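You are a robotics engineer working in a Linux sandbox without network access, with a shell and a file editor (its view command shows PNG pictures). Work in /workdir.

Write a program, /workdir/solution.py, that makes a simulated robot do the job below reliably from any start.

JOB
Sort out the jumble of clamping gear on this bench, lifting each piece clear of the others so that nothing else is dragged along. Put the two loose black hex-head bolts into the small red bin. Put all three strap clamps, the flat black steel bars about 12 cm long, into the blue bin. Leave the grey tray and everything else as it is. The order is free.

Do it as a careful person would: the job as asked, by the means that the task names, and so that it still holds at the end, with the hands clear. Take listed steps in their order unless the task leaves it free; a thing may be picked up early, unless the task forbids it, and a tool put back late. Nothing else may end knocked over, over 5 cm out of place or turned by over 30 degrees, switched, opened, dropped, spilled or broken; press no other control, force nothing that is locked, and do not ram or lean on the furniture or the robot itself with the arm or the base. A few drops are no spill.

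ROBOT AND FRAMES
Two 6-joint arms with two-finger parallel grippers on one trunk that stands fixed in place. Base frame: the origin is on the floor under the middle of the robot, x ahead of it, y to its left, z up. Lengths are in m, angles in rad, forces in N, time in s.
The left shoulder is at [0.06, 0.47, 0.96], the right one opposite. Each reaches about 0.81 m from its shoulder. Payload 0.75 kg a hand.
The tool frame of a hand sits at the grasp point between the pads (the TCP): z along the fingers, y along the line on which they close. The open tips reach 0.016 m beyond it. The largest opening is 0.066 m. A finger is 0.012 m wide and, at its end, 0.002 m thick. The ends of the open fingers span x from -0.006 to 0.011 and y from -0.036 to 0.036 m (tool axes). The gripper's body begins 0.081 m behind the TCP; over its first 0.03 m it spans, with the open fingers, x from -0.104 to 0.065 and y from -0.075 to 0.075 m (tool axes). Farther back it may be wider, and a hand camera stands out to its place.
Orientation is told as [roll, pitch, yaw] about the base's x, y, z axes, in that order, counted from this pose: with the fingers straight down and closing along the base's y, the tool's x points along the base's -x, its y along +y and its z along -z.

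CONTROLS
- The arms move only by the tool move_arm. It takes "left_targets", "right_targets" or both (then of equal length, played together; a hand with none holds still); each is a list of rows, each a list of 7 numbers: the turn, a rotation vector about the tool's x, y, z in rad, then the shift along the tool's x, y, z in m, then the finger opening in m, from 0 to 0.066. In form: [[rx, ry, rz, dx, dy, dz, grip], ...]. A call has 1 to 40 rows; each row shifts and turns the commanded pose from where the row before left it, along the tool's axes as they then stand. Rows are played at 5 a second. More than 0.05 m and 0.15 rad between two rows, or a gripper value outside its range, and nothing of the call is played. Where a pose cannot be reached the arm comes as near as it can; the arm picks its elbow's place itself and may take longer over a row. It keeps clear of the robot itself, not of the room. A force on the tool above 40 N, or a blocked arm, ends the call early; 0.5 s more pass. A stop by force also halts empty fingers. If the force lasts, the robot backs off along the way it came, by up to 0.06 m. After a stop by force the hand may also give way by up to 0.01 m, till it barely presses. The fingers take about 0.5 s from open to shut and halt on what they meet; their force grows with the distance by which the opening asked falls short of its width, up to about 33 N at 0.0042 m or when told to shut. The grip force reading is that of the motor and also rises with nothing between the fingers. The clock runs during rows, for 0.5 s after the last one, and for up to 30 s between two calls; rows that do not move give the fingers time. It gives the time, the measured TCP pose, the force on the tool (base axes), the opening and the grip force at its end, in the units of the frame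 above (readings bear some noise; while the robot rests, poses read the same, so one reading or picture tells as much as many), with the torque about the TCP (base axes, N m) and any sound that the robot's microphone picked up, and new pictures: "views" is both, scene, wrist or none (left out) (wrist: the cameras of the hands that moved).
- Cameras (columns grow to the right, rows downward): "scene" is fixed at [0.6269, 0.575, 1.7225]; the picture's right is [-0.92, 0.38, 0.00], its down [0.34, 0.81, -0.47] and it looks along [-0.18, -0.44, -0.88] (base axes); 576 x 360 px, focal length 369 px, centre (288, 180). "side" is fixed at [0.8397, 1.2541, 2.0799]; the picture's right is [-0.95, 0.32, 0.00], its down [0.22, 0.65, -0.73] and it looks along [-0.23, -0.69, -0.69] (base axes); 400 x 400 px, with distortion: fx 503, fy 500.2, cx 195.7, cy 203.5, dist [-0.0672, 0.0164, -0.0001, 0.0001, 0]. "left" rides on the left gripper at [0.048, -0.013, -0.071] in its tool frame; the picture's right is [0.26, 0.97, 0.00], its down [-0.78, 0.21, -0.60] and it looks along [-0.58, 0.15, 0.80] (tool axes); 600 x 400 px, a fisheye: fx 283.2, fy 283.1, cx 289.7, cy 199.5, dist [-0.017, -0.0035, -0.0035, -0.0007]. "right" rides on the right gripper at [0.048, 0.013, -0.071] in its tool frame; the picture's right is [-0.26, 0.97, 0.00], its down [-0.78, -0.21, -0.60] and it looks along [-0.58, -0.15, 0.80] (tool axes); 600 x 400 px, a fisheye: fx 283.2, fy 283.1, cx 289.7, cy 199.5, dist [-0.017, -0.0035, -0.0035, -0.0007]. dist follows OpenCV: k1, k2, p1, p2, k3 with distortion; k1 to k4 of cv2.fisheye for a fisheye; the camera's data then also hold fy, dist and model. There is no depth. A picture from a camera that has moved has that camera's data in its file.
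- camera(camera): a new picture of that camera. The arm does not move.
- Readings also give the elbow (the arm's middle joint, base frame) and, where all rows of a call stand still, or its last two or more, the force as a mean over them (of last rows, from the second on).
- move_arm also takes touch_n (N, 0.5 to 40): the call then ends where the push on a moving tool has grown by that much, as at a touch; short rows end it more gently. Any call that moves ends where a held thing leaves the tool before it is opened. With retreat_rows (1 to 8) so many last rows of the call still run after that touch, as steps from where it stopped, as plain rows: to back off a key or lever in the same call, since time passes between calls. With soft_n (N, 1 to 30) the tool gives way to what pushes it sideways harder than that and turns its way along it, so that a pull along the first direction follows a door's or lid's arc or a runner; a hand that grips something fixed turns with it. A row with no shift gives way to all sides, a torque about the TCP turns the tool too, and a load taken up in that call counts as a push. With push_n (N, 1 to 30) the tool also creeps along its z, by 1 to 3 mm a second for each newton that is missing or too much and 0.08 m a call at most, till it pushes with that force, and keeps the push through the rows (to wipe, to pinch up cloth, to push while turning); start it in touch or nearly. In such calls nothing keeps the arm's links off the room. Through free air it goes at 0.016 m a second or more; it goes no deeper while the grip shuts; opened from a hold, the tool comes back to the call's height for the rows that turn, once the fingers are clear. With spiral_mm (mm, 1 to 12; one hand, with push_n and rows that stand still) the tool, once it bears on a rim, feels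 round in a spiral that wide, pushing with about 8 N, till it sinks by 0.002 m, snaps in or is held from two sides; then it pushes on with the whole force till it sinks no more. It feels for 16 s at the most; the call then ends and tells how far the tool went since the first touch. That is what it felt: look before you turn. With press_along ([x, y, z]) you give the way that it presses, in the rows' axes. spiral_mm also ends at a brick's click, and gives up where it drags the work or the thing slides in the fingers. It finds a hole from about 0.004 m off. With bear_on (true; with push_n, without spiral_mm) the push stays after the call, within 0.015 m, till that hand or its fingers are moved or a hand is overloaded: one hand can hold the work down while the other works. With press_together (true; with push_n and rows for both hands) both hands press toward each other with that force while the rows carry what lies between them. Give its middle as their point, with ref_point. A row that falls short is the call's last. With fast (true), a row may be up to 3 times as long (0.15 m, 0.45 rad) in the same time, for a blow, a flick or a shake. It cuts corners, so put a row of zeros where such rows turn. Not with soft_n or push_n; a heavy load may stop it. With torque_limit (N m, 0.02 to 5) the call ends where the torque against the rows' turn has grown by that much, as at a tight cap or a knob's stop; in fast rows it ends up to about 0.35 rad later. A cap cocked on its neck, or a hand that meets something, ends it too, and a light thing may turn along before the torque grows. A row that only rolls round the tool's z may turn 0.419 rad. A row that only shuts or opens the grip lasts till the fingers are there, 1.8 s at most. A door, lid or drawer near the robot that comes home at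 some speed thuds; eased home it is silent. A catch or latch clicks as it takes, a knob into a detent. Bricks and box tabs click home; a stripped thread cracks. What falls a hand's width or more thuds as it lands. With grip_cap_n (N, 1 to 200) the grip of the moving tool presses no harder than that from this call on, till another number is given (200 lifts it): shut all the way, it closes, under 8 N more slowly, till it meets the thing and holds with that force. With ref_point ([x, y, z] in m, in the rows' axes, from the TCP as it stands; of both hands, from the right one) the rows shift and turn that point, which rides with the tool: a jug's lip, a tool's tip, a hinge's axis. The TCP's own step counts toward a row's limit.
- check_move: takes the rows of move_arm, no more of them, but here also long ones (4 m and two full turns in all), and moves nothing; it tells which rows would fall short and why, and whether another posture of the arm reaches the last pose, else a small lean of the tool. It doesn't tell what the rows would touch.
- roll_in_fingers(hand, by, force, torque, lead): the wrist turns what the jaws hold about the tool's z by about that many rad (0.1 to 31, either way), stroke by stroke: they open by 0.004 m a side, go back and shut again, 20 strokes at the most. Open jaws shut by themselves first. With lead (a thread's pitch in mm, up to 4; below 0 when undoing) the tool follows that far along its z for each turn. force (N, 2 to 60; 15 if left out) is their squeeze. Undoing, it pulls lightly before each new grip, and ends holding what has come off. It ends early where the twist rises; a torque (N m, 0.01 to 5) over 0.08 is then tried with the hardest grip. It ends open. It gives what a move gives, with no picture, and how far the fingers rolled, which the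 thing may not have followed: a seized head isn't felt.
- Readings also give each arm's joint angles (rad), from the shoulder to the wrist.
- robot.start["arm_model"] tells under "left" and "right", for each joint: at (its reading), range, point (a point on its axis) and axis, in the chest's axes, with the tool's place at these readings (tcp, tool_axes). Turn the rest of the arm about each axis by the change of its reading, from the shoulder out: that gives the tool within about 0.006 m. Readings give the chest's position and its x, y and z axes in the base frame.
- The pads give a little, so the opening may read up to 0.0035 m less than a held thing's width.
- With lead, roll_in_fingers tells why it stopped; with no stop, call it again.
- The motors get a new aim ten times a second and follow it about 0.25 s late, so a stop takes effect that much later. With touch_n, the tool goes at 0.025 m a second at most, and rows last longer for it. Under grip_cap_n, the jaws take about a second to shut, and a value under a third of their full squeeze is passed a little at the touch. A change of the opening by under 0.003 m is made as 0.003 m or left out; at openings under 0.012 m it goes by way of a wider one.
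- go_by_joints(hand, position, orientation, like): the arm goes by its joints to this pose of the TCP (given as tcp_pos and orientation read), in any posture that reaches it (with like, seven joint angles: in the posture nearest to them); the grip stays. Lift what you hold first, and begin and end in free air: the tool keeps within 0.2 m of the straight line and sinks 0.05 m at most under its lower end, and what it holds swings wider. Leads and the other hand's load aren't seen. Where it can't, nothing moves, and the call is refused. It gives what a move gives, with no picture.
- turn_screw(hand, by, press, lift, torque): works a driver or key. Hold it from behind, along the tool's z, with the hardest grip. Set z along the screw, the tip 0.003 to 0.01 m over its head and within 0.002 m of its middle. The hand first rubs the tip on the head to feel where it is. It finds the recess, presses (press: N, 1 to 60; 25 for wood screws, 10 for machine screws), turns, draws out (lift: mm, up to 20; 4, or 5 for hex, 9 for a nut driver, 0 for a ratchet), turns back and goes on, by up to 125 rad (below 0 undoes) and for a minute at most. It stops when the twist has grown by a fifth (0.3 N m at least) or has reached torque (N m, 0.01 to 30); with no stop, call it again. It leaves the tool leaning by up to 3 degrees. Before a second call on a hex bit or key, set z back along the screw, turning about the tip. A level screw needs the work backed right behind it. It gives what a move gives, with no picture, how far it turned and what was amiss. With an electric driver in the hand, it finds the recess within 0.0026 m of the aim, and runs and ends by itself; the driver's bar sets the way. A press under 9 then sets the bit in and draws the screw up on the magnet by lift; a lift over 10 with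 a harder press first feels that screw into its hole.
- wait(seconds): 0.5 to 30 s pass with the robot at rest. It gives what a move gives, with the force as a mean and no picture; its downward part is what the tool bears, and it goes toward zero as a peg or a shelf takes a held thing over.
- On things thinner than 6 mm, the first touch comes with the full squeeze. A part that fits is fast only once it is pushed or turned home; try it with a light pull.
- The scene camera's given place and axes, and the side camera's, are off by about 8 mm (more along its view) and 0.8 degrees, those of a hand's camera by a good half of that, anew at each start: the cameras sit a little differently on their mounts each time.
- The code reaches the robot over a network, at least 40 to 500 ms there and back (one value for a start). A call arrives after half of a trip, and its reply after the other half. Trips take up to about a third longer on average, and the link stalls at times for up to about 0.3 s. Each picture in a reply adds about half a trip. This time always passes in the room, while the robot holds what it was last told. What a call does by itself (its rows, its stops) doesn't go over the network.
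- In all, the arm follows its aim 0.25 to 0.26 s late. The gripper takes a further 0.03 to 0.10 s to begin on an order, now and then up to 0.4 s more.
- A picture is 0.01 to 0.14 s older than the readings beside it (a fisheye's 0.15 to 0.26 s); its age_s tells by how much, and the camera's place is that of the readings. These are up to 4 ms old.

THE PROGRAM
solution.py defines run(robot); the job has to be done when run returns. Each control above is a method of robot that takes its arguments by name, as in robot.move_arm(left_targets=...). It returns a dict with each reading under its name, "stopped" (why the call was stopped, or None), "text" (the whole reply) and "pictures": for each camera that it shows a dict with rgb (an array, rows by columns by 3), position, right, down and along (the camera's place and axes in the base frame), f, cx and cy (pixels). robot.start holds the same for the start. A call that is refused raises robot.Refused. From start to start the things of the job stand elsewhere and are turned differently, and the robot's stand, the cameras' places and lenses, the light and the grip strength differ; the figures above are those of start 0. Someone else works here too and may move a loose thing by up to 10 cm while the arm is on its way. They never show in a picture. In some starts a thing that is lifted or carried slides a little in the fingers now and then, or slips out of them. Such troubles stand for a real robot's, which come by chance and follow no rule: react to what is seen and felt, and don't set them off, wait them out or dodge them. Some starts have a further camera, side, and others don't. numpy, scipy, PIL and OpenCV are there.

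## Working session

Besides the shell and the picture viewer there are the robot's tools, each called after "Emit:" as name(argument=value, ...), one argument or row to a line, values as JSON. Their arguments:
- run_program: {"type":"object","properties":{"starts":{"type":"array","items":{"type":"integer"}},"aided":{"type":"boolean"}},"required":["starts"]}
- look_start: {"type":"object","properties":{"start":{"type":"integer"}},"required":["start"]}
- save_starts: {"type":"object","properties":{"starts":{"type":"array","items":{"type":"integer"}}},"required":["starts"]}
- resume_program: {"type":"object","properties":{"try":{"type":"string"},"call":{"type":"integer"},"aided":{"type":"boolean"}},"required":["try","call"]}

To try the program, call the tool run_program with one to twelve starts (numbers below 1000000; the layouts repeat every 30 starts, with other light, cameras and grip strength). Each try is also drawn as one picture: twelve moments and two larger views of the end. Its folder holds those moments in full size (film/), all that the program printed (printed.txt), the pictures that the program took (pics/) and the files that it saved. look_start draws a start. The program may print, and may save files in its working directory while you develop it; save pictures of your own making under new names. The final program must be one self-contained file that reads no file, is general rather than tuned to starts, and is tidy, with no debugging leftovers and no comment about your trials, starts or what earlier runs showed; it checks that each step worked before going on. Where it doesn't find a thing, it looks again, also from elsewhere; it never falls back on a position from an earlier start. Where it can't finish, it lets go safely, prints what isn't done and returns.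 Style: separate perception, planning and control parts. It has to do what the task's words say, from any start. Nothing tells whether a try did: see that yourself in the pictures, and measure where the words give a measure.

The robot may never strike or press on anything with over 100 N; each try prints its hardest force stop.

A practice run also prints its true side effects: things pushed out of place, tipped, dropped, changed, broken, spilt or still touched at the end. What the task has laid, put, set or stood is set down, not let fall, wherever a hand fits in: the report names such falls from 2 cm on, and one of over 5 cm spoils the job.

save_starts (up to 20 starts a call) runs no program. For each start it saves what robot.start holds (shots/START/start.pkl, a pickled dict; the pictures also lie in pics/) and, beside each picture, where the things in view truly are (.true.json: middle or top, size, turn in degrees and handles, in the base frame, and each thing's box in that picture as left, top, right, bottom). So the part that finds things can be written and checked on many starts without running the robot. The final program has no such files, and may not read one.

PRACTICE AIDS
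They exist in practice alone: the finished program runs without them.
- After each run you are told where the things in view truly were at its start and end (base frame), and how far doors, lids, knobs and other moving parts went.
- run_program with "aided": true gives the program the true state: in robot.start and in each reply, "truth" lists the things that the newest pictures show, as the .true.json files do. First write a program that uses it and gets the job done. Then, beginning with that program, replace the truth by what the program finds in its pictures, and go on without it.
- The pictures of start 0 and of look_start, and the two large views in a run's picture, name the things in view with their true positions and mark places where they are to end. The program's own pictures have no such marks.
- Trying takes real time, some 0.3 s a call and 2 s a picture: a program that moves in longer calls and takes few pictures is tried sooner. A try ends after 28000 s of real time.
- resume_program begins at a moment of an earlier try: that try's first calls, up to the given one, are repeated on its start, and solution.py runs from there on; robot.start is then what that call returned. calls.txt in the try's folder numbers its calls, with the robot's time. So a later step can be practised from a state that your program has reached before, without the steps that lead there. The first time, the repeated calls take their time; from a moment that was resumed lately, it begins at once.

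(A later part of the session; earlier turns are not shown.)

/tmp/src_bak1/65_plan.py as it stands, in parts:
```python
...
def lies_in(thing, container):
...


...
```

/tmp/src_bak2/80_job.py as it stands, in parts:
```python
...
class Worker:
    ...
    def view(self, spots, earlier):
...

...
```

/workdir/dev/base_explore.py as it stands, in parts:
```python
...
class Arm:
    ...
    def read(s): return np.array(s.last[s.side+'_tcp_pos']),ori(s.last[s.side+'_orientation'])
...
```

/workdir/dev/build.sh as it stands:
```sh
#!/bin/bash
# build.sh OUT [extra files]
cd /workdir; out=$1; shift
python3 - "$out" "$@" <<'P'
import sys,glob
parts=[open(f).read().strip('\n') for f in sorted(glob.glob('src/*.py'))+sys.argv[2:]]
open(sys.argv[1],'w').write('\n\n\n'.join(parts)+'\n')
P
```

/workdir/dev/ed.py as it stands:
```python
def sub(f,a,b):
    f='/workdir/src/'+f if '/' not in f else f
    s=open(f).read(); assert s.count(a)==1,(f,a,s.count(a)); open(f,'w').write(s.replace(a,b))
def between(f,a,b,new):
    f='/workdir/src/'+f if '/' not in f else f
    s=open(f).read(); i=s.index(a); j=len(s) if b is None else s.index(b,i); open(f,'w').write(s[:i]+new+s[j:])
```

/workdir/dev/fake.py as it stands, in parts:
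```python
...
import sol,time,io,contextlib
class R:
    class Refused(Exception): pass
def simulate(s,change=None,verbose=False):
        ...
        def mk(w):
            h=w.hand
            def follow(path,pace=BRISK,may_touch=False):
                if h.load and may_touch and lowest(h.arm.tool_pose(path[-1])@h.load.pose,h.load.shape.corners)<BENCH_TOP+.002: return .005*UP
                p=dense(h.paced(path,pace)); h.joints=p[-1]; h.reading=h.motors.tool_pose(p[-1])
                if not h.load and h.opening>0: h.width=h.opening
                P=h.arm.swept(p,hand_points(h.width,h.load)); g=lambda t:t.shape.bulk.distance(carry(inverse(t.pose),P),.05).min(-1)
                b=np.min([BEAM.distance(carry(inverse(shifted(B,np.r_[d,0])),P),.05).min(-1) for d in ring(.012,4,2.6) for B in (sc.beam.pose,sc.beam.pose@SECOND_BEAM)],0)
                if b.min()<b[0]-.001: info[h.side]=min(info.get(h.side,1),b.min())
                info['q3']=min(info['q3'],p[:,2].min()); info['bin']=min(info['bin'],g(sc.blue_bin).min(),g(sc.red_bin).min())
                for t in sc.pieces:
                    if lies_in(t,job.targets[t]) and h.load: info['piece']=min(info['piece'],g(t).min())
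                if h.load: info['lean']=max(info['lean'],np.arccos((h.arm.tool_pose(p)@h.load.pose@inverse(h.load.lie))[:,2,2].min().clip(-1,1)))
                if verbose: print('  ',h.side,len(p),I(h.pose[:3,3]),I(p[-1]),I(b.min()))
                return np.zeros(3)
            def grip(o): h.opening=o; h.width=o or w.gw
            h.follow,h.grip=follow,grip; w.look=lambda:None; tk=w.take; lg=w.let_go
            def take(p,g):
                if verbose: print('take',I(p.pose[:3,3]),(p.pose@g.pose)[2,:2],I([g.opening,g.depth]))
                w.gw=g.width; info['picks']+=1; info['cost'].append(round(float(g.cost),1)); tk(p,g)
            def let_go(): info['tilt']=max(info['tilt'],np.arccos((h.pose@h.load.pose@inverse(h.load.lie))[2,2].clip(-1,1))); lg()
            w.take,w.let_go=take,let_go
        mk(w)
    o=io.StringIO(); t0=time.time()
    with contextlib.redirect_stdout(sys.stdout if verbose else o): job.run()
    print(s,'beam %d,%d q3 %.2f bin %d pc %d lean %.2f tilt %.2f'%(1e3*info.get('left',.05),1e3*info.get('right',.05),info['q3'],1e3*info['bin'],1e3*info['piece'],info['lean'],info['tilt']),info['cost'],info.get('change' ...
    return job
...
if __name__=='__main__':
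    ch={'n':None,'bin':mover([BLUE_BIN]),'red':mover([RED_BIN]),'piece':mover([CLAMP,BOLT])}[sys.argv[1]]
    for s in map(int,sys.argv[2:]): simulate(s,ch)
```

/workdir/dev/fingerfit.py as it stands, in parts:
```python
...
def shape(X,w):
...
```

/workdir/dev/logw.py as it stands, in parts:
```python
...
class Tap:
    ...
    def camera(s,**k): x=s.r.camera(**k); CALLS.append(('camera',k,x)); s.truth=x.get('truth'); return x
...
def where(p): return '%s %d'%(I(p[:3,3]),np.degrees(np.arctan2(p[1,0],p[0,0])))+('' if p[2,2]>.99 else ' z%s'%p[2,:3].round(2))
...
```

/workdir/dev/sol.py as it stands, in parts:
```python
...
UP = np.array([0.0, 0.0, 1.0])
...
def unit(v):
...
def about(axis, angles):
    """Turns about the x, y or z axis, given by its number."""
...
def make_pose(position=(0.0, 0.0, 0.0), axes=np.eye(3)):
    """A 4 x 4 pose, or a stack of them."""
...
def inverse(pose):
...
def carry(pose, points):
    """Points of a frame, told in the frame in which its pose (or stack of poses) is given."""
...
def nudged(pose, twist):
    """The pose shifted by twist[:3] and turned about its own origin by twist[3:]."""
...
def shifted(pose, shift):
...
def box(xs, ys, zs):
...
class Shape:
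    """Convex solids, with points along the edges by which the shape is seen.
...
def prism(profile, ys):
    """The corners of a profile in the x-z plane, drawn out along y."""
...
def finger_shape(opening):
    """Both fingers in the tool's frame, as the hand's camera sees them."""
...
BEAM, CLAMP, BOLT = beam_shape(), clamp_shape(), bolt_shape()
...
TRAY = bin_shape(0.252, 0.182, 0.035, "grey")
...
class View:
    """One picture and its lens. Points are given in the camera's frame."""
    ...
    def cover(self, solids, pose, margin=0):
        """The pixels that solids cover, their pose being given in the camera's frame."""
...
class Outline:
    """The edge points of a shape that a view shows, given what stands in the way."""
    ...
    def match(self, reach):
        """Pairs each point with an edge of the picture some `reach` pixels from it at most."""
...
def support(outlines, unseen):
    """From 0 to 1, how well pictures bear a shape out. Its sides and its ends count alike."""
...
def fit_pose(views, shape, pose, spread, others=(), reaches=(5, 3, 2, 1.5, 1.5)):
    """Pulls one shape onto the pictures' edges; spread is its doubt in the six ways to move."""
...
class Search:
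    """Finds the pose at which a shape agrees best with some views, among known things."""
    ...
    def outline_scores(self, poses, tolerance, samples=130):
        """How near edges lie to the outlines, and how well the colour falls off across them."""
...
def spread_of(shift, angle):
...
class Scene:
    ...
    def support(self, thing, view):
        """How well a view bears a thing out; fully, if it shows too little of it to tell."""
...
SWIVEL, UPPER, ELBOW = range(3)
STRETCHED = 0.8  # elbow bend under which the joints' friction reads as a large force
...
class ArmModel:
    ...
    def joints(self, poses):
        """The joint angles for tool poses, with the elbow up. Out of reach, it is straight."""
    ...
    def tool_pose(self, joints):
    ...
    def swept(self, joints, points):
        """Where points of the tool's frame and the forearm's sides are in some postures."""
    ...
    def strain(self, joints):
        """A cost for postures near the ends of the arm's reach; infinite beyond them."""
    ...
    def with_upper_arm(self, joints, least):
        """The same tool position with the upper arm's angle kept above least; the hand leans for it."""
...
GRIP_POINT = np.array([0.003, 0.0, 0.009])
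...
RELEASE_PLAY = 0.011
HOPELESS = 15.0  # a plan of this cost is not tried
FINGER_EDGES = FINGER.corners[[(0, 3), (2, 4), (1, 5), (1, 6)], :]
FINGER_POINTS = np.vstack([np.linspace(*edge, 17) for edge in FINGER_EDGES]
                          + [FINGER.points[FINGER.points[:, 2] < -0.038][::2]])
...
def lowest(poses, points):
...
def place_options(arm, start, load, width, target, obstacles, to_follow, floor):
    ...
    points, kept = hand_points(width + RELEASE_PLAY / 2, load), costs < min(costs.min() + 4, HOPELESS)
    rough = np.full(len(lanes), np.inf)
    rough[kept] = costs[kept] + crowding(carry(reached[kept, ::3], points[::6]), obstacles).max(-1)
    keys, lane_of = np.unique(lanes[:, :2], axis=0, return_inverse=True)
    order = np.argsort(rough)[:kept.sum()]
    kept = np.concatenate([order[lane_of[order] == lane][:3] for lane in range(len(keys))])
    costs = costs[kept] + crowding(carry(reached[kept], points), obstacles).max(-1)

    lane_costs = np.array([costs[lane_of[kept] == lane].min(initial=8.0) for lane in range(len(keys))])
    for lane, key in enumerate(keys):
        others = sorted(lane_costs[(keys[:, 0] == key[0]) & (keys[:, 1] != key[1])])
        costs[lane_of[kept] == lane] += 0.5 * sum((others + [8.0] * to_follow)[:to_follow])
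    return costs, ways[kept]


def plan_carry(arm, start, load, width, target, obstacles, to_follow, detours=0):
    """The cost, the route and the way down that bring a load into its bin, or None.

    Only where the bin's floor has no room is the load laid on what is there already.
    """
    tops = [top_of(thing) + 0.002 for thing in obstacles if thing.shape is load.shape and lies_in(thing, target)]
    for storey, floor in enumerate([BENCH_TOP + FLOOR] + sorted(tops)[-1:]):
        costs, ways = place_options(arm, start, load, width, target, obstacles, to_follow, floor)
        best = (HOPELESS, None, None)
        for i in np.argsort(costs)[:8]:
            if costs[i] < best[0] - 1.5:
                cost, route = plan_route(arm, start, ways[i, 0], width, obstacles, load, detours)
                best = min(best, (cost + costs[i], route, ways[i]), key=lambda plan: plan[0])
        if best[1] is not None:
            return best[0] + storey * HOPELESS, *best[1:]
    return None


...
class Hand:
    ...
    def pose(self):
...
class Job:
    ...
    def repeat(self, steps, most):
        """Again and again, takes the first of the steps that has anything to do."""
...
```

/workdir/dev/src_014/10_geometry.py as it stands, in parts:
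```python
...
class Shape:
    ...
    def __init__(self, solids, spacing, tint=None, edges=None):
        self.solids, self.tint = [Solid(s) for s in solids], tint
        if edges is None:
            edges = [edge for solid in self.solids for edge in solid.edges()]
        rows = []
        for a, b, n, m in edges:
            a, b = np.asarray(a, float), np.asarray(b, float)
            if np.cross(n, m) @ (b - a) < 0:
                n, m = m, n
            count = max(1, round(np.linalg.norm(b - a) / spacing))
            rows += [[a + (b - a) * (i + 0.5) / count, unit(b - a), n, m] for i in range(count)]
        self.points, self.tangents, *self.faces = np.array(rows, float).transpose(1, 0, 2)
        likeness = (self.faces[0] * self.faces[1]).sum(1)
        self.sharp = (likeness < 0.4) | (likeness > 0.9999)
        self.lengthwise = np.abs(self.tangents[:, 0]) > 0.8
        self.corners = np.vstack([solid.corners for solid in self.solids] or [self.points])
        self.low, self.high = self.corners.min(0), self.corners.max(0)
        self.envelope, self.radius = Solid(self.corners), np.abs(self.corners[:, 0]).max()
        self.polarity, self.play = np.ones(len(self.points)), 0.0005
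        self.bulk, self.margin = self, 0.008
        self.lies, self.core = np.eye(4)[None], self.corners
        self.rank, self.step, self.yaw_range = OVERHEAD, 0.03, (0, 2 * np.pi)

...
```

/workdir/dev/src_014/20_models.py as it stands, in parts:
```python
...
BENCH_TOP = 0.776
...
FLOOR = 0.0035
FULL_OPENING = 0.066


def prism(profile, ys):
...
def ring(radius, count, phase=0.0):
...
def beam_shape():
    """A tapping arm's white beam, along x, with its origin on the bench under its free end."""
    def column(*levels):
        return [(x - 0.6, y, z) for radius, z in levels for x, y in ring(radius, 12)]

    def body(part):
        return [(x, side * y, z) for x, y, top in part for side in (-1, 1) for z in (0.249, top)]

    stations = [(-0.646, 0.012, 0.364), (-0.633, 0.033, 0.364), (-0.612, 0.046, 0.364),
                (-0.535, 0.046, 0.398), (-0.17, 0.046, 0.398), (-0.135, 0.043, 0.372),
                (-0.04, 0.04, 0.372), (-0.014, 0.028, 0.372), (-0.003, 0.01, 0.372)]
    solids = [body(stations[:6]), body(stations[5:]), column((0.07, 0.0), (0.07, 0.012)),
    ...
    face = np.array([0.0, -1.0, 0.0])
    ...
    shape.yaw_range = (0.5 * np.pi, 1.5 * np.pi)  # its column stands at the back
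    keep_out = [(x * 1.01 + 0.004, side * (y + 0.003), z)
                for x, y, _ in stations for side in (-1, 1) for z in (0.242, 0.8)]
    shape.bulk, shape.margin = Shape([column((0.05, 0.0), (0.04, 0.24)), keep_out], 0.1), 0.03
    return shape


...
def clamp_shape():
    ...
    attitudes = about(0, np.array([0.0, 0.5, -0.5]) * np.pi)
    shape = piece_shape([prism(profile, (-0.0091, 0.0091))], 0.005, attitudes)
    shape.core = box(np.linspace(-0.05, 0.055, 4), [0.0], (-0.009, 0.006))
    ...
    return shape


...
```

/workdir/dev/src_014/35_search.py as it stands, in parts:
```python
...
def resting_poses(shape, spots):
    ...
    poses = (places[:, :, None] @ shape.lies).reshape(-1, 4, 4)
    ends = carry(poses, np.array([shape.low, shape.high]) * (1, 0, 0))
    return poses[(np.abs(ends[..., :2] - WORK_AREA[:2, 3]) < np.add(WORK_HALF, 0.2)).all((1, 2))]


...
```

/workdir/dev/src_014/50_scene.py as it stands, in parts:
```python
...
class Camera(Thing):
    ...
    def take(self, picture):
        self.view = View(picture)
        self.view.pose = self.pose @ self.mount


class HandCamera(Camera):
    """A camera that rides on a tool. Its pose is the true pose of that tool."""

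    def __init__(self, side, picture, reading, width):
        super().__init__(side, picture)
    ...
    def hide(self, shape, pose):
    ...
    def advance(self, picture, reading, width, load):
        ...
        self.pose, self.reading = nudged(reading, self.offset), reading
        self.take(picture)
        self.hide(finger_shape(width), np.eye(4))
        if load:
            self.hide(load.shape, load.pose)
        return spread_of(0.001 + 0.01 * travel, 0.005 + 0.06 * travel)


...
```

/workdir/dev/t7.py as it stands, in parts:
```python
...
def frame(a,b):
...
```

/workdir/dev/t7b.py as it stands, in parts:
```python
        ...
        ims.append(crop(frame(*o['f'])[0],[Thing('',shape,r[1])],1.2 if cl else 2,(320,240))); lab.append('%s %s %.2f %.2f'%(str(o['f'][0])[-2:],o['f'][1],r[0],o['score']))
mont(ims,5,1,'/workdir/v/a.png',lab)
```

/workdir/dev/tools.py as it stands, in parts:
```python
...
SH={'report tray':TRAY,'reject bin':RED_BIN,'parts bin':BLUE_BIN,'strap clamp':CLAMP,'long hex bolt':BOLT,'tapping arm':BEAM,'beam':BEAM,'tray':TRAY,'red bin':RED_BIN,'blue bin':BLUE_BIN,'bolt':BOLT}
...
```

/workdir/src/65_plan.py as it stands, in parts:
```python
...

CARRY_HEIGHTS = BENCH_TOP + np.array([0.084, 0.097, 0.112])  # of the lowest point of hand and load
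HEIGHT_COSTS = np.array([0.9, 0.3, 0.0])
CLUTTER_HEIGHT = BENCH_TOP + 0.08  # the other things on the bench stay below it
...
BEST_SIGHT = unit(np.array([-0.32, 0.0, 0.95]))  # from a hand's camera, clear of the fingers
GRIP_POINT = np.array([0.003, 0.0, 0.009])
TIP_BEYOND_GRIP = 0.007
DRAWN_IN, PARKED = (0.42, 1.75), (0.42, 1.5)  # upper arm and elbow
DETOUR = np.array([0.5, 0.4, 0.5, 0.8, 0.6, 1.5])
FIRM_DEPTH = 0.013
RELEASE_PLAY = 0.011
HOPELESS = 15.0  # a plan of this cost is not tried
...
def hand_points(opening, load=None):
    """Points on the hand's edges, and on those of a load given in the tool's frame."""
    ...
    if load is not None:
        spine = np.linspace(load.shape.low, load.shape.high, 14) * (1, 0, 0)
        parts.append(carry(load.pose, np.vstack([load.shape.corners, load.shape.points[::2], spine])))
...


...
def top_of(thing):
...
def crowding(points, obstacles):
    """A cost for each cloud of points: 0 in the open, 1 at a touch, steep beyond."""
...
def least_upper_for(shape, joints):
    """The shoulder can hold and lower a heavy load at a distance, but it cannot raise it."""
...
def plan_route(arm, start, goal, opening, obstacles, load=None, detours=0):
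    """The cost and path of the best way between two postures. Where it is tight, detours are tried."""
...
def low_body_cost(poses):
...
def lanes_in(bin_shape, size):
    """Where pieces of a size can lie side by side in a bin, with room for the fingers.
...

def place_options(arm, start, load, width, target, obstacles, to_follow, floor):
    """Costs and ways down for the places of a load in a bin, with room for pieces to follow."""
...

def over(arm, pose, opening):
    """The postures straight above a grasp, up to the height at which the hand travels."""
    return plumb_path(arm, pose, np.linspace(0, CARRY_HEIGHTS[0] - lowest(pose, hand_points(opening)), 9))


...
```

```bash
cd /workdir/dev; cat > t11.py <<'E'
from tools import *
import time
D=pickle.load(open('loads.pkl','rb'))
def find_in_fingers(view, shape, pose, tool):
    """Where a held piece has slid or swung to. The view and poses are in the tool's frame."""
    search = Search([view], shape, pose[:3, 3], [])
    along, out, across, swing = np.array(list(itertools.product(
        np.linspace(-0.012, 0.012, 9), np.linspace(-0.006, 0.018, 9), (-0.001, 0, 0.001), np.linspace(-0.6, 0.6, 21)))).T
    moves = make_pose(GRIP_POINT + np.c_[along, across, out], about(1, swing)) @ make_pose(-GRIP_POINT)
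    poses = moves @ pose
    def pen(p):
        d=carry(p,np.array([shape.low,shape.high])*(1,0,0))-carry(pose,np.array([shape.low,shape.high])*(1,0,0))
        return PEN*np.linalg.norm(d,axis=-1).mean(-1)
    scores = search.outline_scores(poses, 0.001, 260)[0] - pen(poses)
    spread = (0.003, 0.001, 0.003, 0.02, 0.04, 0.02)
    fits = [fit_pose([view], shape, guess, spread, (), (5, 3, 2, 1.5)) for guess in [pose, *poses[np.argsort(-scores)[:40:5]]]]
    sc=[support([Outline(view, shape, f).match(1.5)],.3)-pen(f) for f in fits]
    return fits[int(np.argmax(sc))],max(sc),sc[0]
PEN=5
def view_of(d):
    v=View(d['pic']); v.pose=d['mount']; v.clear=v.lens_area&~v.cover(finger_shape(d['width']).solids,inverse(d['mount']),4); return v
if __name__=='__main__':
    kind=sys.argv[1]; last=None; R={}; E=[]; t0=time.time()
    for k,d in enumerate(D):
        if d['kind'][0]!=kind: continue
        sh=SH[d['kind']]; v=view_of(d); f,s,s0=find_in_fingers(v,sh,d['load'],d['pose']); R[k]=f
        t=d['truth']['foot_top_z']; z0=lowest(d['pose']@d['load'],sh.corners); z=lowest(d['pose']@f,sh.corners)
        if d['name']!=last: print('\n',d['name'],k,end=': '); last=d['name']
        print('%d>%d(%d)'%(1e3*(t[0]-z0),1e3*(t[0]-z),100*s),end=' '); E.append((t[0]-z0,t[0]-z))
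    E=np.array(E)*1e3; print('\n',E.mean(0),E.std(0),np.abs(E).max(0),(time.time()-t0)/len(E)); pickle.dump(R,open('/tmp/fit_'+kind,'wb'))
E
export OMP_NUM_THREADS=1; python3 t11.py s > /tmp/a & python3 t11.py b > /tmp/b; wait; cat /tmp/a /tmp/b
```

```text
 012_start11 0: 0>-5(55) -5>-5(61) -5>-5(61) 0>-5(40) -4>-7(55) -4>-4(54) 0>1(70) 2>1(66) -4>-5(74) 
 012_start22 12: 3>-1(56) 3>-3(50) -2>-3(60) 0>0(48) 0>0(58) -1>-1(76) -2>0(75) -1>0(76) 
 012_start3 23: 1>0(50) -4>-6(57) -5>-5(61) -5>-5(50) 1>-5(42) -2>-5(50) -3>2(59) -2>-2(53) 0>0(75) 0>1(64) 3>0(65) 
 012_start8 37: 2>-1(73) 0>4(80) 0>2(82) 4>4(82) 1>-3(73) 1>2(82) -13>1(74) -1>-1(80) 1>1(85) 0>0(82) 0>0(86) 4>3(73) -4>-4(77) 4>9(68) 2>4(70) 5>8(64) 
 013_start0 66: 1>-2(67) 
 013_start11 67: 1>-2(76) 
 013_start22 68: 2>-2(58) 
 013_start3 69: 1>-5(53) 
 014_start0 70: 1>0(64) 1>0(66) 0>0(68) 0>-1(69) 0>-2(65) 0>-3(70) 2>3(68) -8>-9(72) 1>0(76) 
 014_start11 85: 1>-1(76) 0>-2(67) 0>-2(64) 0>-3(49) 0>-4(59) 0>-5(57) 0>0(68) 0>0(77) -1>-3(68) 
 014_start22 100: 2>0(50) 0>-2(51) 0>-1(56) -3>-4(58) -4>-4(50) -4>-1(69) 2>1(71) 1>0(68) -3>-3(54) 
 014_start3 115: 0>-6(55) 0>-3(55) 0>-2(53) 0>-1(54) 0>0(49) 0>0(46) 0>-1(69) -16>-4(61) -14>2(50) 
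 015_start15 130: 1>-2(62) 2>0(58) 1>0(71) 0>-2(66) 0>-2(57) 0>4(80) 1>0(76) 0>0(63) 1>0(81) 
 015_start17 145: 0>0(77) 1>2(60) 0>0(76) -12>1(70) -16>1(67) -22>-1(74) -23>0(72) 
 015_start18 158: 2>-1(73) 0>-1(70) 2>0(72) 0>-1(69) 1>0(61) 0>0(62) 3>2(65) 2>1(74) 2>1(73) 1>2(70) 
 015_start28 174: 1>0(69) 2>-3(70) 0>0(68) 1>0(73) 1>0(67) 0>-3(68) 1>0(71) 0>0(63) 0>-1(62) 
 015_start29 191: 1>-2(78) 2>1(80) -1>0(69) 0>0(77) 1>-1(70) 1>0(56) -5>-1(70) -5>-4(70) -4>-2(66) 
 [-0.841 -1.177] [4.71  2.947] [23.966  9.855] 0.28007768653333187

 012_start11 9: 0>0(82) 0>-1(79) -1>0(70) 
 012_start22 20: 0>1(74) -1>-2(74) 0>0(73) 
 012_start3 34: 0>-1(72) -4>-4(68) 0>-1(69) 
 012_start8 53: 1>4(77) -1>-1(74) -1>-1(74) -7>-6(68) -9>-7(66) -4>0(66) -9>-8(72) -8>-6(76) -8>-8(71) -7>-4(74) -6>-5(78) -8>-4(73) -8>-8(78) 
 014_start0 79: 0>-1(81) 0>-1(76) 0>-1(79) 0>0(72) -5>-8(66) -3>-1(74) 
 014_start11 94: 0>0(79) 0>0(69) -3>-5(69) 0>0(76) -5>-5(73) -3>-5(69) 
 014_start22 109: 0>0(78) -2>-2(77) -4>-4(75) 0>3(73) -2>8(69) -7>-6(66) 
 014_start3 124: 1>3(79) -3>-3(81) -6>-2(77) 0>5(70) -4>-7(67) -3>9(65) 
 015_start15 139: 0>2(80) -4>-1(77) -4>-2(78) 0>1(74) -2>-1(64) -5>-5(67) 
 015_start17 152: 0>0(70) -6>-1(68) -9>-5(75) 0>3(72) -5>-4(70) -4>-4(71) 
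 015_start18 168: 0>1(78) -1>-1(79) -3>1(76) 1>5(72) 0>1(58) -2>-1(67) 
 015_start28 183: 1>0(69) 0>4(68) -2>-4(70) -1>-3(71) -1>-2(68) -1>-3(80) -3>-3(68) -2>-3(75) 
 015_start29 200: 0>0(69) -1>-1(72) -2>-3(67) 0>0(77) -1>-3(78) 0>-2(73) 
 015_start5 206: 0>1(72) -3>-2(61) -4>-4(74) 0>3(69) -1>-1(66) -2>-4(65) 
 [-2.599 -1.688] [3.025 3.697] [9.692 9.364] 0.2830782759757269
```

```bash
cd /workdir/dev; cat > t12.py <<'E'
from t11 import *
R=pickle.load(open('/tmp/fit_s','rb'))|pickle.load(open('/tmp/fit_b','rb')); ims=[]
for k in map(int,sys.argv[1:]):
    d=D[k]; v=view_of(d); im=(255*(v.rgb[...,::-1]/255.)**.6).astype(np.uint8).copy()
    for p,c in ((d['load'],(0,255,255)),(R[k],(0,255,0))):
        for q in Outline(v,SH[d['kind']],p).match(1.5).pixels: cv2.circle(im,tuple(q.round().astype(int)),1,c,-1)
    im=im[:,180:400].copy(); cv2.putText(im,str(k),(5,25),0,.7,(0,0,255),2); ims.append(im)
cv2.imwrite('/workdir/v/a.png',cv2.resize(np.vstack([np.hstack(ims[i:i+5]) for i in range(0,len(ims),5)]),None,fx=1.3,fy=1.3))
E
python3 t12.py 0 1 27 24 77 89 115 122 51 104
```

```text
(no output)
```

View /workdir/v/a.png

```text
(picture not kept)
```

```bash
cd /workdir/dev; cat > t13.py <<'E'
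from tools import *
import time,sol
D=pickle.load(open('loads.pkl','rb'))
def clamp(w):
    profile = np.array([(-0.062, 0.0), (0.062, 0.0), (0.062, 0.0222), (0.0335, 0.0338),(-0.0195, 0.0396), (-0.062, 0.034)]) - (-0.0025, 0.0175)
    return Shape([prism(profile,(-w,w))],.004,'steel')
def find_in_fingers(view, shape, pose, down):
    search = Search([view], shape, pose[:3, 3], [])
    down = unit(down * (1, 0, 1))
    sink, along, across, swing = np.array(list(itertools.product(
        np.linspace(0, 0.018, 10), np.linspace(-0.006, 0.006, 5), (-0.001, 0, 0.001), np.linspace(-0.5, 0.5, 17)))).T
    shifts = np.c_[sink, along, across] @ [down, np.cross(down, (0, 1, 0)), (0, 1, 0)]
    poses = make_pose(GRIP_POINT + shifts, about(1, swing)) @ make_pose(-GRIP_POINT) @ pose
    ends=np.array([shape.low,shape.high])*(1,0,0)
    def pen(p):
        d=carry(p,ends)-carry(pose,ends)
        return PEN*np.linalg.norm(d,axis=-1).mean(-1)+RISE*np.maximum(-d.mean(-2)@down,0)
    scores = search.outline_scores(poses, 0.001, 260)[0] - pen(poses)
    fits = [fit_pose([view], shape, guess, SP, (), (4, 2, 1.5)) for guess in [pose, *poses[np.argsort(-scores)[:40:5]]]]
    sc=[support([Outline(view, shape, f).match(1.5)],.3)-pen(f) for f in fits]
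    return fits[int(np.argmax(sc))],max(sc),sc[0]
def view_of(d):
    v=View(d['pic']); v.pose=d['mount']; v.clear=v.lens_area&~v.cover(finger_shape(d['width']).solids,inverse(d['mount']),4); return v
if __name__=='__main__':
    S=[d for d in D if d['kind'][0]=='s' and d['name']!='012_start8'][::1]; V=[]
    for d in S[::2]+[d for d in S[1::2] if abs(d['truth']['foot_top_z'][0]-lowest(d['pose']@d['load'],CLAMP.corners))>.007]: V.append((d,view_of(d)))
    for cfg in sys.argv[1:]:
        w,PEN,RISE,s1,s2=eval(cfg); sh=clamp(w); SP=(s1,.001,s1,.02,s2,.02); out=[]
        for sl,pi in ((0,0),(.008,0),(.014,0),(0,.2),(0,-.2)):
            E=[]
            for d,v in V:
                down=-d['pose'][2,:3]; z=d['truth']['foot_top_z'][0]
                if (sl or pi) and abs(z-lowest(d['pose']@d['load'],sh.corners))>.007: continue
                p=make_pose(GRIP_POINT-sl*unit(down*(1,0,1)),about(1,pi))@make_pose(-GRIP_POINT)@d['load']
                f,s,s0=find_in_fingers(v,sh,p,down); E.append(z-lowest(d['pose']@f,sh.corners))
            out.append('%s'%np.percentile(np.array(E)*1e3,[0,10,50,90,100]).round().astype(int))
        print(cfg,*out,flush=True)
E
export OMP_NUM_THREADS=1; python3 t13.py ".0091,5,20,.003,.04" ".0095,5,20,.003,.04" ".0098,5,20,.003,.04" > /tmp/a & python3 t13.py ".0091,5,20,.001,.02" ".0095,5,20,.001,.02" ".0095,10,20,.001,.02" > /tmp/b; wait; cat /tmp/a /tmp/b
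```

```text
.0091,5,20,.003,.04 [-10  -5   0   3   6] [-11  -6  -2   1   5] [-17  -7  -2   1   5] [-7 -5 -1  4 16] [-5 -4  1  8 12]
.0095,5,20,.003,.04 [-8 -3  0  3  7] [-11  -3   0   4   7] [-17  -5   0   4  10] [-7 -4  1  5 16] [-4 -2  2  7 14]
.0098,5,20,.003,.04 [-8 -2  1  5  9] [-6 -1  2  6  9] [-17  -5   1   5  10] [-6 -1  2  6  8] [-3  0  4  9 12]
.0091,5,20,.001,.02 [-9 -4  0  3  9] [-10  -7  -2   2   4] [-17  -8  -2   0   2] [-7 -5  0  4 16] [-6 -3  3 10 13]
.0095,5,20,.001,.02 [-9 -4  1  4  9] [-11  -4   0   5   7] [-17  -7   0   4   9] [-7 -4  2  6  9] [-5 -1  3  8 12]
.0095,10,20,.001,.02 [-10  -4   0   3   8] [-11  -5  -1   3   7] [-17 -13  -2   1   2] [-8 -5  0  5 18] [-4  1  5 11 19]
```

```bash
cd /workdir && PYTHONPATH=dev python3 - <<'E'
from ed import *
sub('20_models.py','(-0.0091, 0.0091)','(-0.0095, 0.0095)')
sub('20_models.py','''FULL_OPENING = 0.066
''','''FULL_OPENING = 0.066
GRIP_POINT = np.array([0.003, 0.0, 0.009])  # the middle of the pads, in the tool's frame
''')
sub('65_plan.py','''GRIP_POINT = np.array([0.003, 0.0, 0.009])
''','')
sub('10_geometry.py','''        self.envelope, self.radius =''','''        self.ends = np.array([self.low, self.high]) * (1, 0, 0)
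        self.envelope, self.radius =''')
sub('35_search.py','carry(poses, np.array([shape.low, shape.high]) * (1, 0, 0))','carry(poses, shape.ends)')
sub('65_plan.py','np.linspace(load.shape.low, load.shape.high, 14) * (1, 0, 0)','np.linspace(*load.shape.ends, 14)')
s=open('/workdir/src/35_search.py').read().rstrip('\n')
s+='''


def find_in_fingers(view, shape, pose, down):
    """Where a held piece has slid or swung to. All is given in the tool's frame."""
    down, sideways = unit(down * (1, 0, 1)), (0, 1, 0)

    def unlikeliness(poses):
        ways = carry(poses, shape.ends) - carry(pose, shape.ends)
        return 4 * np.linalg.norm(ways, axis=-1).mean(-1) + 20 * (-ways.mean(-2) @ down).clip(0)

    moves = np.array(list(itertools.product(
        np.linspace(0, 0.018, 10), np.linspace(-0.006, 0.006, 5), (-0.001, 0, 0.001),
        np.linspace(-0.5, 0.5, 17))))
    pivots = GRIP_POINT + moves[:, :3] @ [down, np.cross(down, sideways), sideways]
    poses = make_pose(pivots, about(1, moves[:, 3])) @ make_pose(-GRIP_POINT) @ pose
    scores = Search([view], shape, pose[:3, 3], []).outline_scores(poses, 0.001, 260)[0]
    guesses = [pose, *poses[np.argsort(unlikeliness(poses) - scores)[:40:5]]]
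    spread = (0.003, 0.001, 0.003, 0.02, 0.04, 0.02)
    fits = [fit_pose([view], shape, guess, spread, reaches=(4, 2, 1.5)) for guess in guesses]
    return max(fits, key=lambda fit: support([Outline(view, shape, fit).match(1.5)], 0.3) - unlikeliness(fit))
'''
open('/workdir/src/35_search.py','w').write(s)
sub('50_scene.py','''        self.take(picture)
        self.hide(finger_shape(width), np.eye(4))
        if load:
            self.hide(load.shape, load.pose)
''','''        self.view = View(picture)
        self.hide(finger_shape(width), np.eye(4))
        if load:
            self.view.pose = self.mount
            load.pose = find_in_fingers(self.view, load.shape, load.pose, -self.pose[2, :3])
            self.hide(load.shape, load.pose)
        self.view.pose = self.pose @ self.mount
''')
sub('65_plan.py','[0.084, 0.097, 0.112]','[0.086, 0.098, 0.112]')
sub('65_plan.py','[0.9, 0.3, 0.0]','[1.4, 0.4, 0.0]')
E
grep -n "load0" dev/logw.py | head -2 | cut -c1-80
```

```text
26:    LOG.append(dict(call=len(CALLS)-1,pose=h.pose,mount=s.camera.mount,width=
```

```bash
cd /workdir; sed -n '/ c8[89] /,/ c11[89] /p' runs/015_start28/out.txt | grep -vE '^    [lr] c(9[3-9]|10[0-1]|10[7-9]|11)' | cut -c1-150 | head -40; echo; grep -B6 -A6 STOP runs/015_start18/out.txt | cut -c1-250
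```

```text
    l c89 t249 q [-150  410 1513] e [  0 -10  13  -7  -8   7] mm [-2 -1  0] F 8 w 0.0658
TAKE b4 [431 -69 790] -70 cost 2.2 [27 14  0] lean [ 0.24 -0.2 ]
    r c90 t258 q [948 925 922] e [  2  11 -11  -1   5   5] mm [ 0  1 -2] F 7 w 0.066
  look 22 c91 [430 -69 876] [  0  -6   3 -20  43 -68] tray:0.77 b4:0.82 2.7s
    r c92 t261 q [950 984 967] e [-1  2  3  0 -6  3] mm [ 0  0 -2] F 7 w 0.0271
  look 23 c93 [432 -68 832] [  0  -5   2 -19  42 -69] tray:0.75 b3:0.74 b4:0.82 1.8s
LOSE b4
DELIVER red bin
  look 24 c97 [431 -66 843] [  0  -4   1 -20  41 -72] tray:0.79 b3:0.79 1.8s
      carry 5.2 to [ 397 -279  791] 5
  look 25 c99 [ 399 -110  907] [  0  -4   1 -19  38 -72] tray:0.77 1.6s
      carry 4.2 to [ 397 -279  791] 5
      cand 1 0.61 [ 461 -290  779] 24; 0.60 [ 458 -315  777] 113; 0.58 [ 450 -301  768] 112 z[ 0.17 -0.03  0.99]; 0.55 [ 454 -324  766] 113
LOSE red 
PLACE red  [ 461 -290  776] 24
  look 26 c101 [ 392 -278  881] [ -2  -4  -2 -11  52 -66] tray:0.84 red :0.74 3.6s
      carry 2.7 to [ 447 -303  791] -65
    r c102 t283 q [ 575  541 1566] e [-3  4 -1  4 -2  5] mm [ 0 -1 -2] F 6 w 0.0147
      cand 1 0.79 [ 457 -310  774] 114; 0.62 [ 468 -315  757] 115; 0.58 [ 452 -314  779] 118 z[0.11 0.14 0.98]; 0.51 [ 449 -293  775] 114
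LOSE red 
PLACE red  [ 457 -310  776] 114
  look 27 c103 [ 447 -301  880] [ -2  -3   0 -10  45 -69] red :0.87 2.0s
      carry 3.3 to [ 469 -326  791] 5
    r c104 t288 q [ 378  400 1801] e [ -1   3   4  14  -2 -14] mm [-2  0 -3] F 17 w 0.0147
  look 28 c105 [ 463 -324  875] [ -4  -1  -4   6  61 -63] tray:0.79 red :0.91 1.7s
      carry 2.3 to [ 469 -327  791] 4
    r c106 t290 q [ 388  461 1833] e [ 5  0 -1 -1  4  2] mm [-1  2  0] F 5 w 0.0147
PLACE b4 [ 473 -324  790] 4
  look 29 c115 [ 468 -326  881] [ -3   1  -5   7  62 -62] red :0.65 b4:0.81 1.4s
TAKE b3 [374 -73 790] -120 cost 2.4 [33 14  0] lean [0.3 0. ]
  look 30 c118 [371 -88 878] [ -2  -3  -3 -14  51 -57] tray:0.88 b3:0.80 1.7s

DELIVER blue bin
  look 18 c73 [515  35 862] [ -1   7  -1  17 -24  -1] tray:0.86 b4:0.87 1.4s
      carry 4.4 to [696 221 804] -42
    l c74 t180 q [-587 1158  461] e [  0   8  -9 -11 -15  -3] mm [ 2 -2  0] F 10 w 0.0196
  look 19 c75 [677  65 950] [  0   6  -1  11 -24   1]  1.9s
      carry 4.5 to [695 221 804] -42
  STOP 76 stopped in row 4 (left hand): the force on the tool passed its limit at 40 N (the readings are from after the stop); the commanded pose is now the measured one [-0.57  1.16  0.45 -0.02  0.59 -0.28] dq [  266     0    -4  -233   448 -2497]
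SETBACK stopped in row 4 (left hand): the force on the tool passed its limit at 40 N (the readings are from after the stop); the commanded pose is now the measured one
DELIVER blue bin
  look 20 c77 [680  73 949] [ -2   5  -2   7 -18  12] blue:0.64 1.3s
      carry 4.4 to [695 221 804] -42
    l c78 t190 q [-322 1168  441] e [ -2   8 -10  -2  -3   4] mm [ 1 -2 -1] F 22 w 0.0196
  look 21 c79 [691 226 898] [ -1   8  -1  20 -16  12] tray:0.72 blue:0.86 1.6s
```

```bash
cd /workdir && PYTHONPATH=dev python3 - <<'E'
from ed import *
between('65_plan.py','''    for lane, key in enumerate(keys):
        others''','''

def plan_carry''','''    left_over = np.zeros(len(kept))
    for lane, key in enumerate(keys):
        others = sorted(lane_costs[(keys[:, 0] == key[0]) & (keys[:, 1] != key[1])])
        left_over[lane_of[kept] == lane] = 0.5 * sum((others + [NO_LANE] * to_follow)[:to_follow])
    return costs + left_over - left_over.min(initial=np.inf), ways[kept]
''')
sub('65_plan.py','.min(initial=8.0)','.min(initial=NO_LANE)')
sub('65_plan.py','''HOPELESS = 15.0  # a plan of this cost is not tried
''','''HOPELESS = 15.0  # a plan of this cost is not tried
NO_LANE = 10.0  # the cost of leaving a piece no room in its bin
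''')
sub('/workdir/dev/fake.py','''if __name__''','''def jitter(A,rng):
    for a in A: a.pose=nudged(a.pose,rng.normal(size=6)*np.array([.003,.003,0,0,0,.012])*(0 if a.shape in (CLAMP,BOLT,TRAY) else 1))
    return ''
if __name__''')
sub('/workdir/dev/fake.py',"ch={'n':None,","ch={'n':None,'j':jitter,")
sub('/workdir/dev/fake.py',"            w.take,w.let_go=take,let_go\n","            w.take,w.let_go=take,let_go\n            if change: w.camera.pose=nudged(w.camera.pose,np.random.default_rng(s).normal(size=6)*spread_of(.003,.04))\n")
sub('/workdir/dev/fake.py',"    o=io.StringIO()","""    def pc(*a,**k):
        r=PC(*a,**k)
        if k and (not info['cost'] or not isinstance(info['cost'][-1],str)): info['cost'].append('%.0f'%r[0] if r else '-')
        return r
    sol.plan_carry=pc
    o=io.StringIO()""")
sub('/workdir/dev/fake.py',"class R:","PC=sol.plan_carry\nclass R:")
sub('/workdir/dev/fake.py',"info['cost'],info.get","''.join('>'+c if isinstance(c,str) else ' %.0f'%c for c in info['cost']),info.get")
E
cat > dev/f3.sh <<'E'
#!/bin/bash
# f3.sh mode starts... : harness on two cores
cd /workdir; dev/build.sh dev/sol.py; cd dev; export OMP_NUM_THREADS=1; m=$1; shift
echo "$@" | xargs -n1 -P2 python3 fake.py $m 2>&1 | sort -n -s -k1,1
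E
chmod +x dev/f3.sh; timeout 570 dev/f3.sh j 5 35 65 17 47 28 58 15 45
```

```text
5 beam 2,8 q3 0.66 bin 1 pc 7 lean 0.42 tilt 0.13  1>9 2>3 2>4  104s Not done: a strap clamp is not seen in the
15 beam -1,9 q3 0.49 bin 0 pc 2 lean 0.53 tilt 0.13  0>4 0>3 4 0>7 2>3 4>3  43s
17 beam -10,8 q3 0.52 bin -1 pc 0 lean 0.89 tilt 0.13  1>6 0>7 5 1>6 2>3 2>4  40s
28 beam -15,10 q3 0.48 bin 0 pc 4 lean 0.81 tilt 0.26  0>4 0>4 4 1>11 2>3 2>4  43s
35 beam -4,9 q3 0.69 bin 1 pc 7 lean 0.43 tilt 0.13  1>12 2>2 2>3  97s Not done: a strap clamp is not seen in the
45 beam -2,6 q3 0.48 bin 0 pc 2 lean 0.55 tilt 0.13  0>4 0>3 4 0>7 2>5 2>2  43s
47 beam -17,11 q3 0.56 bin -1 pc 2 lean 0.99 tilt 0.13  0>6 0>6 4 2>6 2>2 2>3  46s
58 beam -2,12 q3 0.54 bin 0 pc 5 lean 1.05 tilt 0.12  0>3 0>4 4 1>4 2>2 2>3  25s
65 beam 18,5 q3 0.73 bin 1 pc 7 lean 0.27 tilt 0.00  2>4 2>2  81s Not done: a strap clamp is not seen in the
```

```bash
cd /workdir/dev; export OMP_NUM_THREADS=1; for s in 47 28; do (python3 -c "
from fake import *
simulate($s,jitter,True)" | grep -B3 -A2 -E ' -[0-9]+$' | cut -c1-120 | head -24 > /tmp/o$s ) & done; wait; cat /tmp/o47; echo; cat /tmp/o28
```

```text
   left 9 [375  20 860] [ -862   879  1030  -298  1098 -2373] 50
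   left 19 [586 123 899] [ -538   977   749  -161   997 -2649] 12
   left 5 [637 200 900] [ -409   977   753  -108   951 -2759] 14
   left 5 [663 227 866] [ -347  1075   683  -144   931 -2679] -1
   left 8 [663 227 820] [ -347  1129   734  -157   826 -2659] 26
   left 2 [663 227 816] [ -347  1135   737  -158   818 -2657] 44
   left 2 [663 227 816] [ -347  1135   737  -158   818 -2657] 44
   left 9 [637 200 900] [ -409   977   753  -108   951 -2759] -1
take [422  97 797] [0.523 0.   ] [32 10]
   left 108 [414  95 875] [-982  723 1307  560  973 1861] 19
--
   left 9 [410  77 864] [-987  820 1147  449 1099 1954] 50
   left 63 [532 122 951] [ -607   866   738   -80  1257 -1430] 3
   left 33 [632 203 897] [ -426   954   803   -38   925 -2981] 3
   left 8 [684 257 863] [ -303  1129   587  -102   974 -2836] -18
   left 8 [684 257 817] [ -303  1180   642  -111   868 -2822] 27
   left 2 [684 257 813] [ -303  1185   645  -112   860 -2820] 45

   left 9 [421  74 862] [-742  981  838 -235 1368 -651] 40
   left 32 [455 123 930] [ -610   981   625  -287  1681 -1920] 7
   left 21 [579 152 906] [ -558   981   701    32  1156 -3011] 13
   left 14 [647 197 875] [ -429  1157   484   -19  1132 -2871] -16
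   left 8 [647 197 830] [ -429  1195   563   -20  1016 -2868] -1
   left 2 [647 197 826] [ -429  1199   568   -20  1006 -2868] 11
   left 2 [647 197 826] [ -429  1199   568   -20  1006 -2868] 13
   left 15 [579 152 906] [ -558   981   701    32  1156 -3011] -13
   left 61 [458 410 936] [-150  420 1500    0 1222 -150] 15
take [378 -79 791] [0.247 0.   ] [33 14]
```

```bash
cd /workdir && PYTHONPATH=dev python3 - <<'E'
from ed import *
between('65_plan.py','def place_options','''

def over(''','''def ways_down(arm, load, target, lanes, floor, least_upper):
    """Postures from above a bin's rim down to each spot, by all the kinds of way there are.

    A slanted way enters over the pattern's nearest spot and shifts across under the rim.
    """
    corners = carry(load.lie, load.shape.corners)
    middle = (corners.min(0) + corners.max(0)) / 2
    spots = target.pose @ make_pose(lanes[:, 2:5] * (1, 1, 0), about(2, lanes[:, 4]))
    outward = spots[:, :3, 3] - arm.shoulder
    nearest = np.where(lanes[:, :1] == lanes[:, 0], np.linalg.norm(outward, axis=1), np.inf).argmin(1)
    lean, entry_lean, dip = WAY_KINDS.T[..., None]
    shares, progress = np.array([(1, 0.85, 0.45, 0, 0), (0, 0.55, 0.9, 1, 100)])
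    twists = np.concatenate([(outward[nearest] - outward)[:, None, None] * ((dip > 0) * shares)[..., None],
                             unit(np.cross(outward, UP))[:, None, None] * (lean + entry_lean * shares)[..., None]], -1)
    poses = reached = nudged((spots @ make_pose(-middle) @ load.lie @ inverse(load.pose))[:, None, None], twists)
    levels = np.maximum(CARRY_HEIGHTS[0] - np.where(dip > 0, dip, 0.057) * progress, floor)
    for _ in range(3):
        misses = levels - lowest(reached, carry(load.pose, load.shape.corners))
        poses = shifted(poses, np.multiply.outer(misses, UP))
        ways = arm.with_upper_arm(arm.joints(poses), least_upper)
        reached = arm.tool_pose(ways)
    return ways.reshape(-1, len(shares), 6)


def place_options(arm, start, load, width, target, obstacles, to_follow, floor):
    """Ways down into a bin, with their costs and the costs that they leave to the pieces to follow."""
    corners = carry(load.lie, load.shape.corners)
    lanes = lanes_in(target.shape, np.ptp(corners, axis=0))
    ways = ways_down(arm, load, target, lanes, floor, least_upper_for(load.shape, start))
    ends = arm.tool_pose(ways[:, -1])
    lying = ends @ load.pose @ inverse(load.lie)
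    fall, change = lying[:, 2, 3] + corners[:, 2].min() - floor, np.abs(ways[:, 0] - start).sum(-1)
    costs = (arm.strain(ways).max(-1) + (fall / 0.012) ** 2 + 12 * (1 - lying[:, 2, 2]) + low_body_cost(ends)
             + np.tile(WAY_KINDS @ (0, 2, 9), len(lanes)) + 0.05 * change + np.minimum(2 * change, 1.2)
             + 60 * np.ptp(np.minimum(ways[:, :-1, ELBOW], STRETCHED), axis=1) * np.tile(WAY_KINDS[:, 2] > 0, len(lanes)))
    costs[np.ptp(ways, axis=1).max(-1) > 1.0] = np.inf

    keys, lane_of = np.unique(lanes[:, :2].repeat(len(WAY_KINDS), 0), axis=0, return_inverse=True)
    points = hand_points(width + RELEASE_PLAY / 2, load)
    kept = np.flatnonzero(costs < min(costs.min() + 5, HOPELESS))
    rough = costs[kept] + crowding(arm.swept(ways[kept][:, (0, 3, 4)], points[::8]), obstacles).max(-1)
    order = kept[np.argsort(rough)]
    kept = np.concatenate([order[lane_of[order] == lane][:5] for lane in range(len(keys))])
    costs, lane_of = costs[kept] + crowding(arm.swept(ways[kept], points), obstacles).max(-1), lane_of[kept]

    lane_costs = np.array([costs[lane_of == lane].min(initial=NO_LANE) for lane in range(len(keys))])
    # Far lanes go first, while the way across the near ones is still free.
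    left_over = 15 * (np.linalg.norm(target.pose[:3, 3] - arm.shoulder) - np.linalg.norm(lying[kept, :3, 3] - arm.shoulder, axis=1))
    for lane, key in enumerate(keys):
        others = sorted(lane_costs[(keys[:, 0] == key[0]) & (keys[:, 1] != key[1])])
        left_over[lane_of == lane] += sum((others + [NO_LANE] * to_follow)[:to_follow])
    return costs, left_over * (to_follow > 0), ways[kept]


def plan_carry(arm, start, load, width, target, obstacles, to_follow, detours=0):
    """The cost, the route and the way down that bring a load into its bin, or None.

    Only where the bin's floor has no room is the load laid on what is there already.
    """
    tops = [top_of(thing) + 0.002 for thing in obstacles if thing.shape is load.shape and lies_in(thing, target)]
    for storey, floor in enumerate([BENCH_TOP + FLOOR] + sorted(tops)[-1:]):
        costs, left_over, ways = place_options(arm, start, load, width, target, obstacles, to_follow, floor)
        totals, best = np.where(costs < HOPELESS, costs + left_over, np.inf), (np.inf, None, None)
        for i in np.argsort(totals)[:8]:
            if totals[i] < best[0] - 1.5:
                cost, route = plan_route(arm, start, ways[i, 0], width, obstacles, load, detours)
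                if cost < HOPELESS and cost + totals[i] < best[0]:
                    best = cost + totals[i], route, ways[i]
        if best[1] is not None:
            return best[0] / (1 + to_follow / 2) + storey * HOPELESS, *best[1:]
    return None
''')
sub('65_plan.py','''FIRM_DEPTH =''','''# By how much the hand leans out at the floor, how much more at the rim, and how deep it shifts across.
WAY_KINDS = box((0.0, 0.13, 0.26), (0.0, 0.2), (0.0, 0.034, 0.057))
FIRM_DEPTH =''')
sub('20_models.py','side * (y + 0.003), z)','side * (y + 0.007), z)')
sub('20_models.py','(x * 1.01 + 0.004,','(x * 1.02 + 0.007,')
sub('20_models.py','keep_out], 0.1), 0.03','keep_out], 0.1), 0.027')
sub('/workdir/dev/fake.py',"for d in ring(.012,4,2.6)","for d in [(0,0)]")
E
timeout 580 dev/f3.sh j 5 35 17 47 28 15 0 8
```

```text
0 beam 19,21 q3 0.47 bin 1 pc 7 lean 0.49 tilt 0.13  0>4 0>3 3 0>3 2>3 2>3  31s
5 beam 43,20 q3 0.66 bin 0 pc 16 lean 0.66 tilt 0.13  2>3 2>4  224s Not done: a strap clamp is not seen in the
8 beam 21,24 q3 0.33 bin -1 pc 6 lean 1.42 tilt 0.26  5>15 1>6 4 2>3 2>3 4>2  23s
15 beam 20,23 q3 0.62 bin 0 pc 8 lean 0.51 tilt 0.13  0>4 0>3 4 0>5 2>3 4>3  55s
17 beam 12,18 q3 0.47 bin -2 pc 4 lean 0.77 tilt 0.13  1>7 0>7 5 1>8 2>3 2>4  106s
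28 beam 12,21 q3 0.47 bin -1 pc 8 lean 0.62 tilt 0.26  0>5 0>5 4 0>8 2>3 2>3  77s
35 beam 8,20 q3 0.69 bin 0 pc 16 lean 0.67 tilt 0.13  1>14 2>3 2>4  266s Not done: a strap clamp is not seen in the
47 beam -2,20 q3 0.38 bin 0 pc 4 lean 0.94 tilt 0.13  0>8 0>6 5 0>10 2>3 2>3  104s
```

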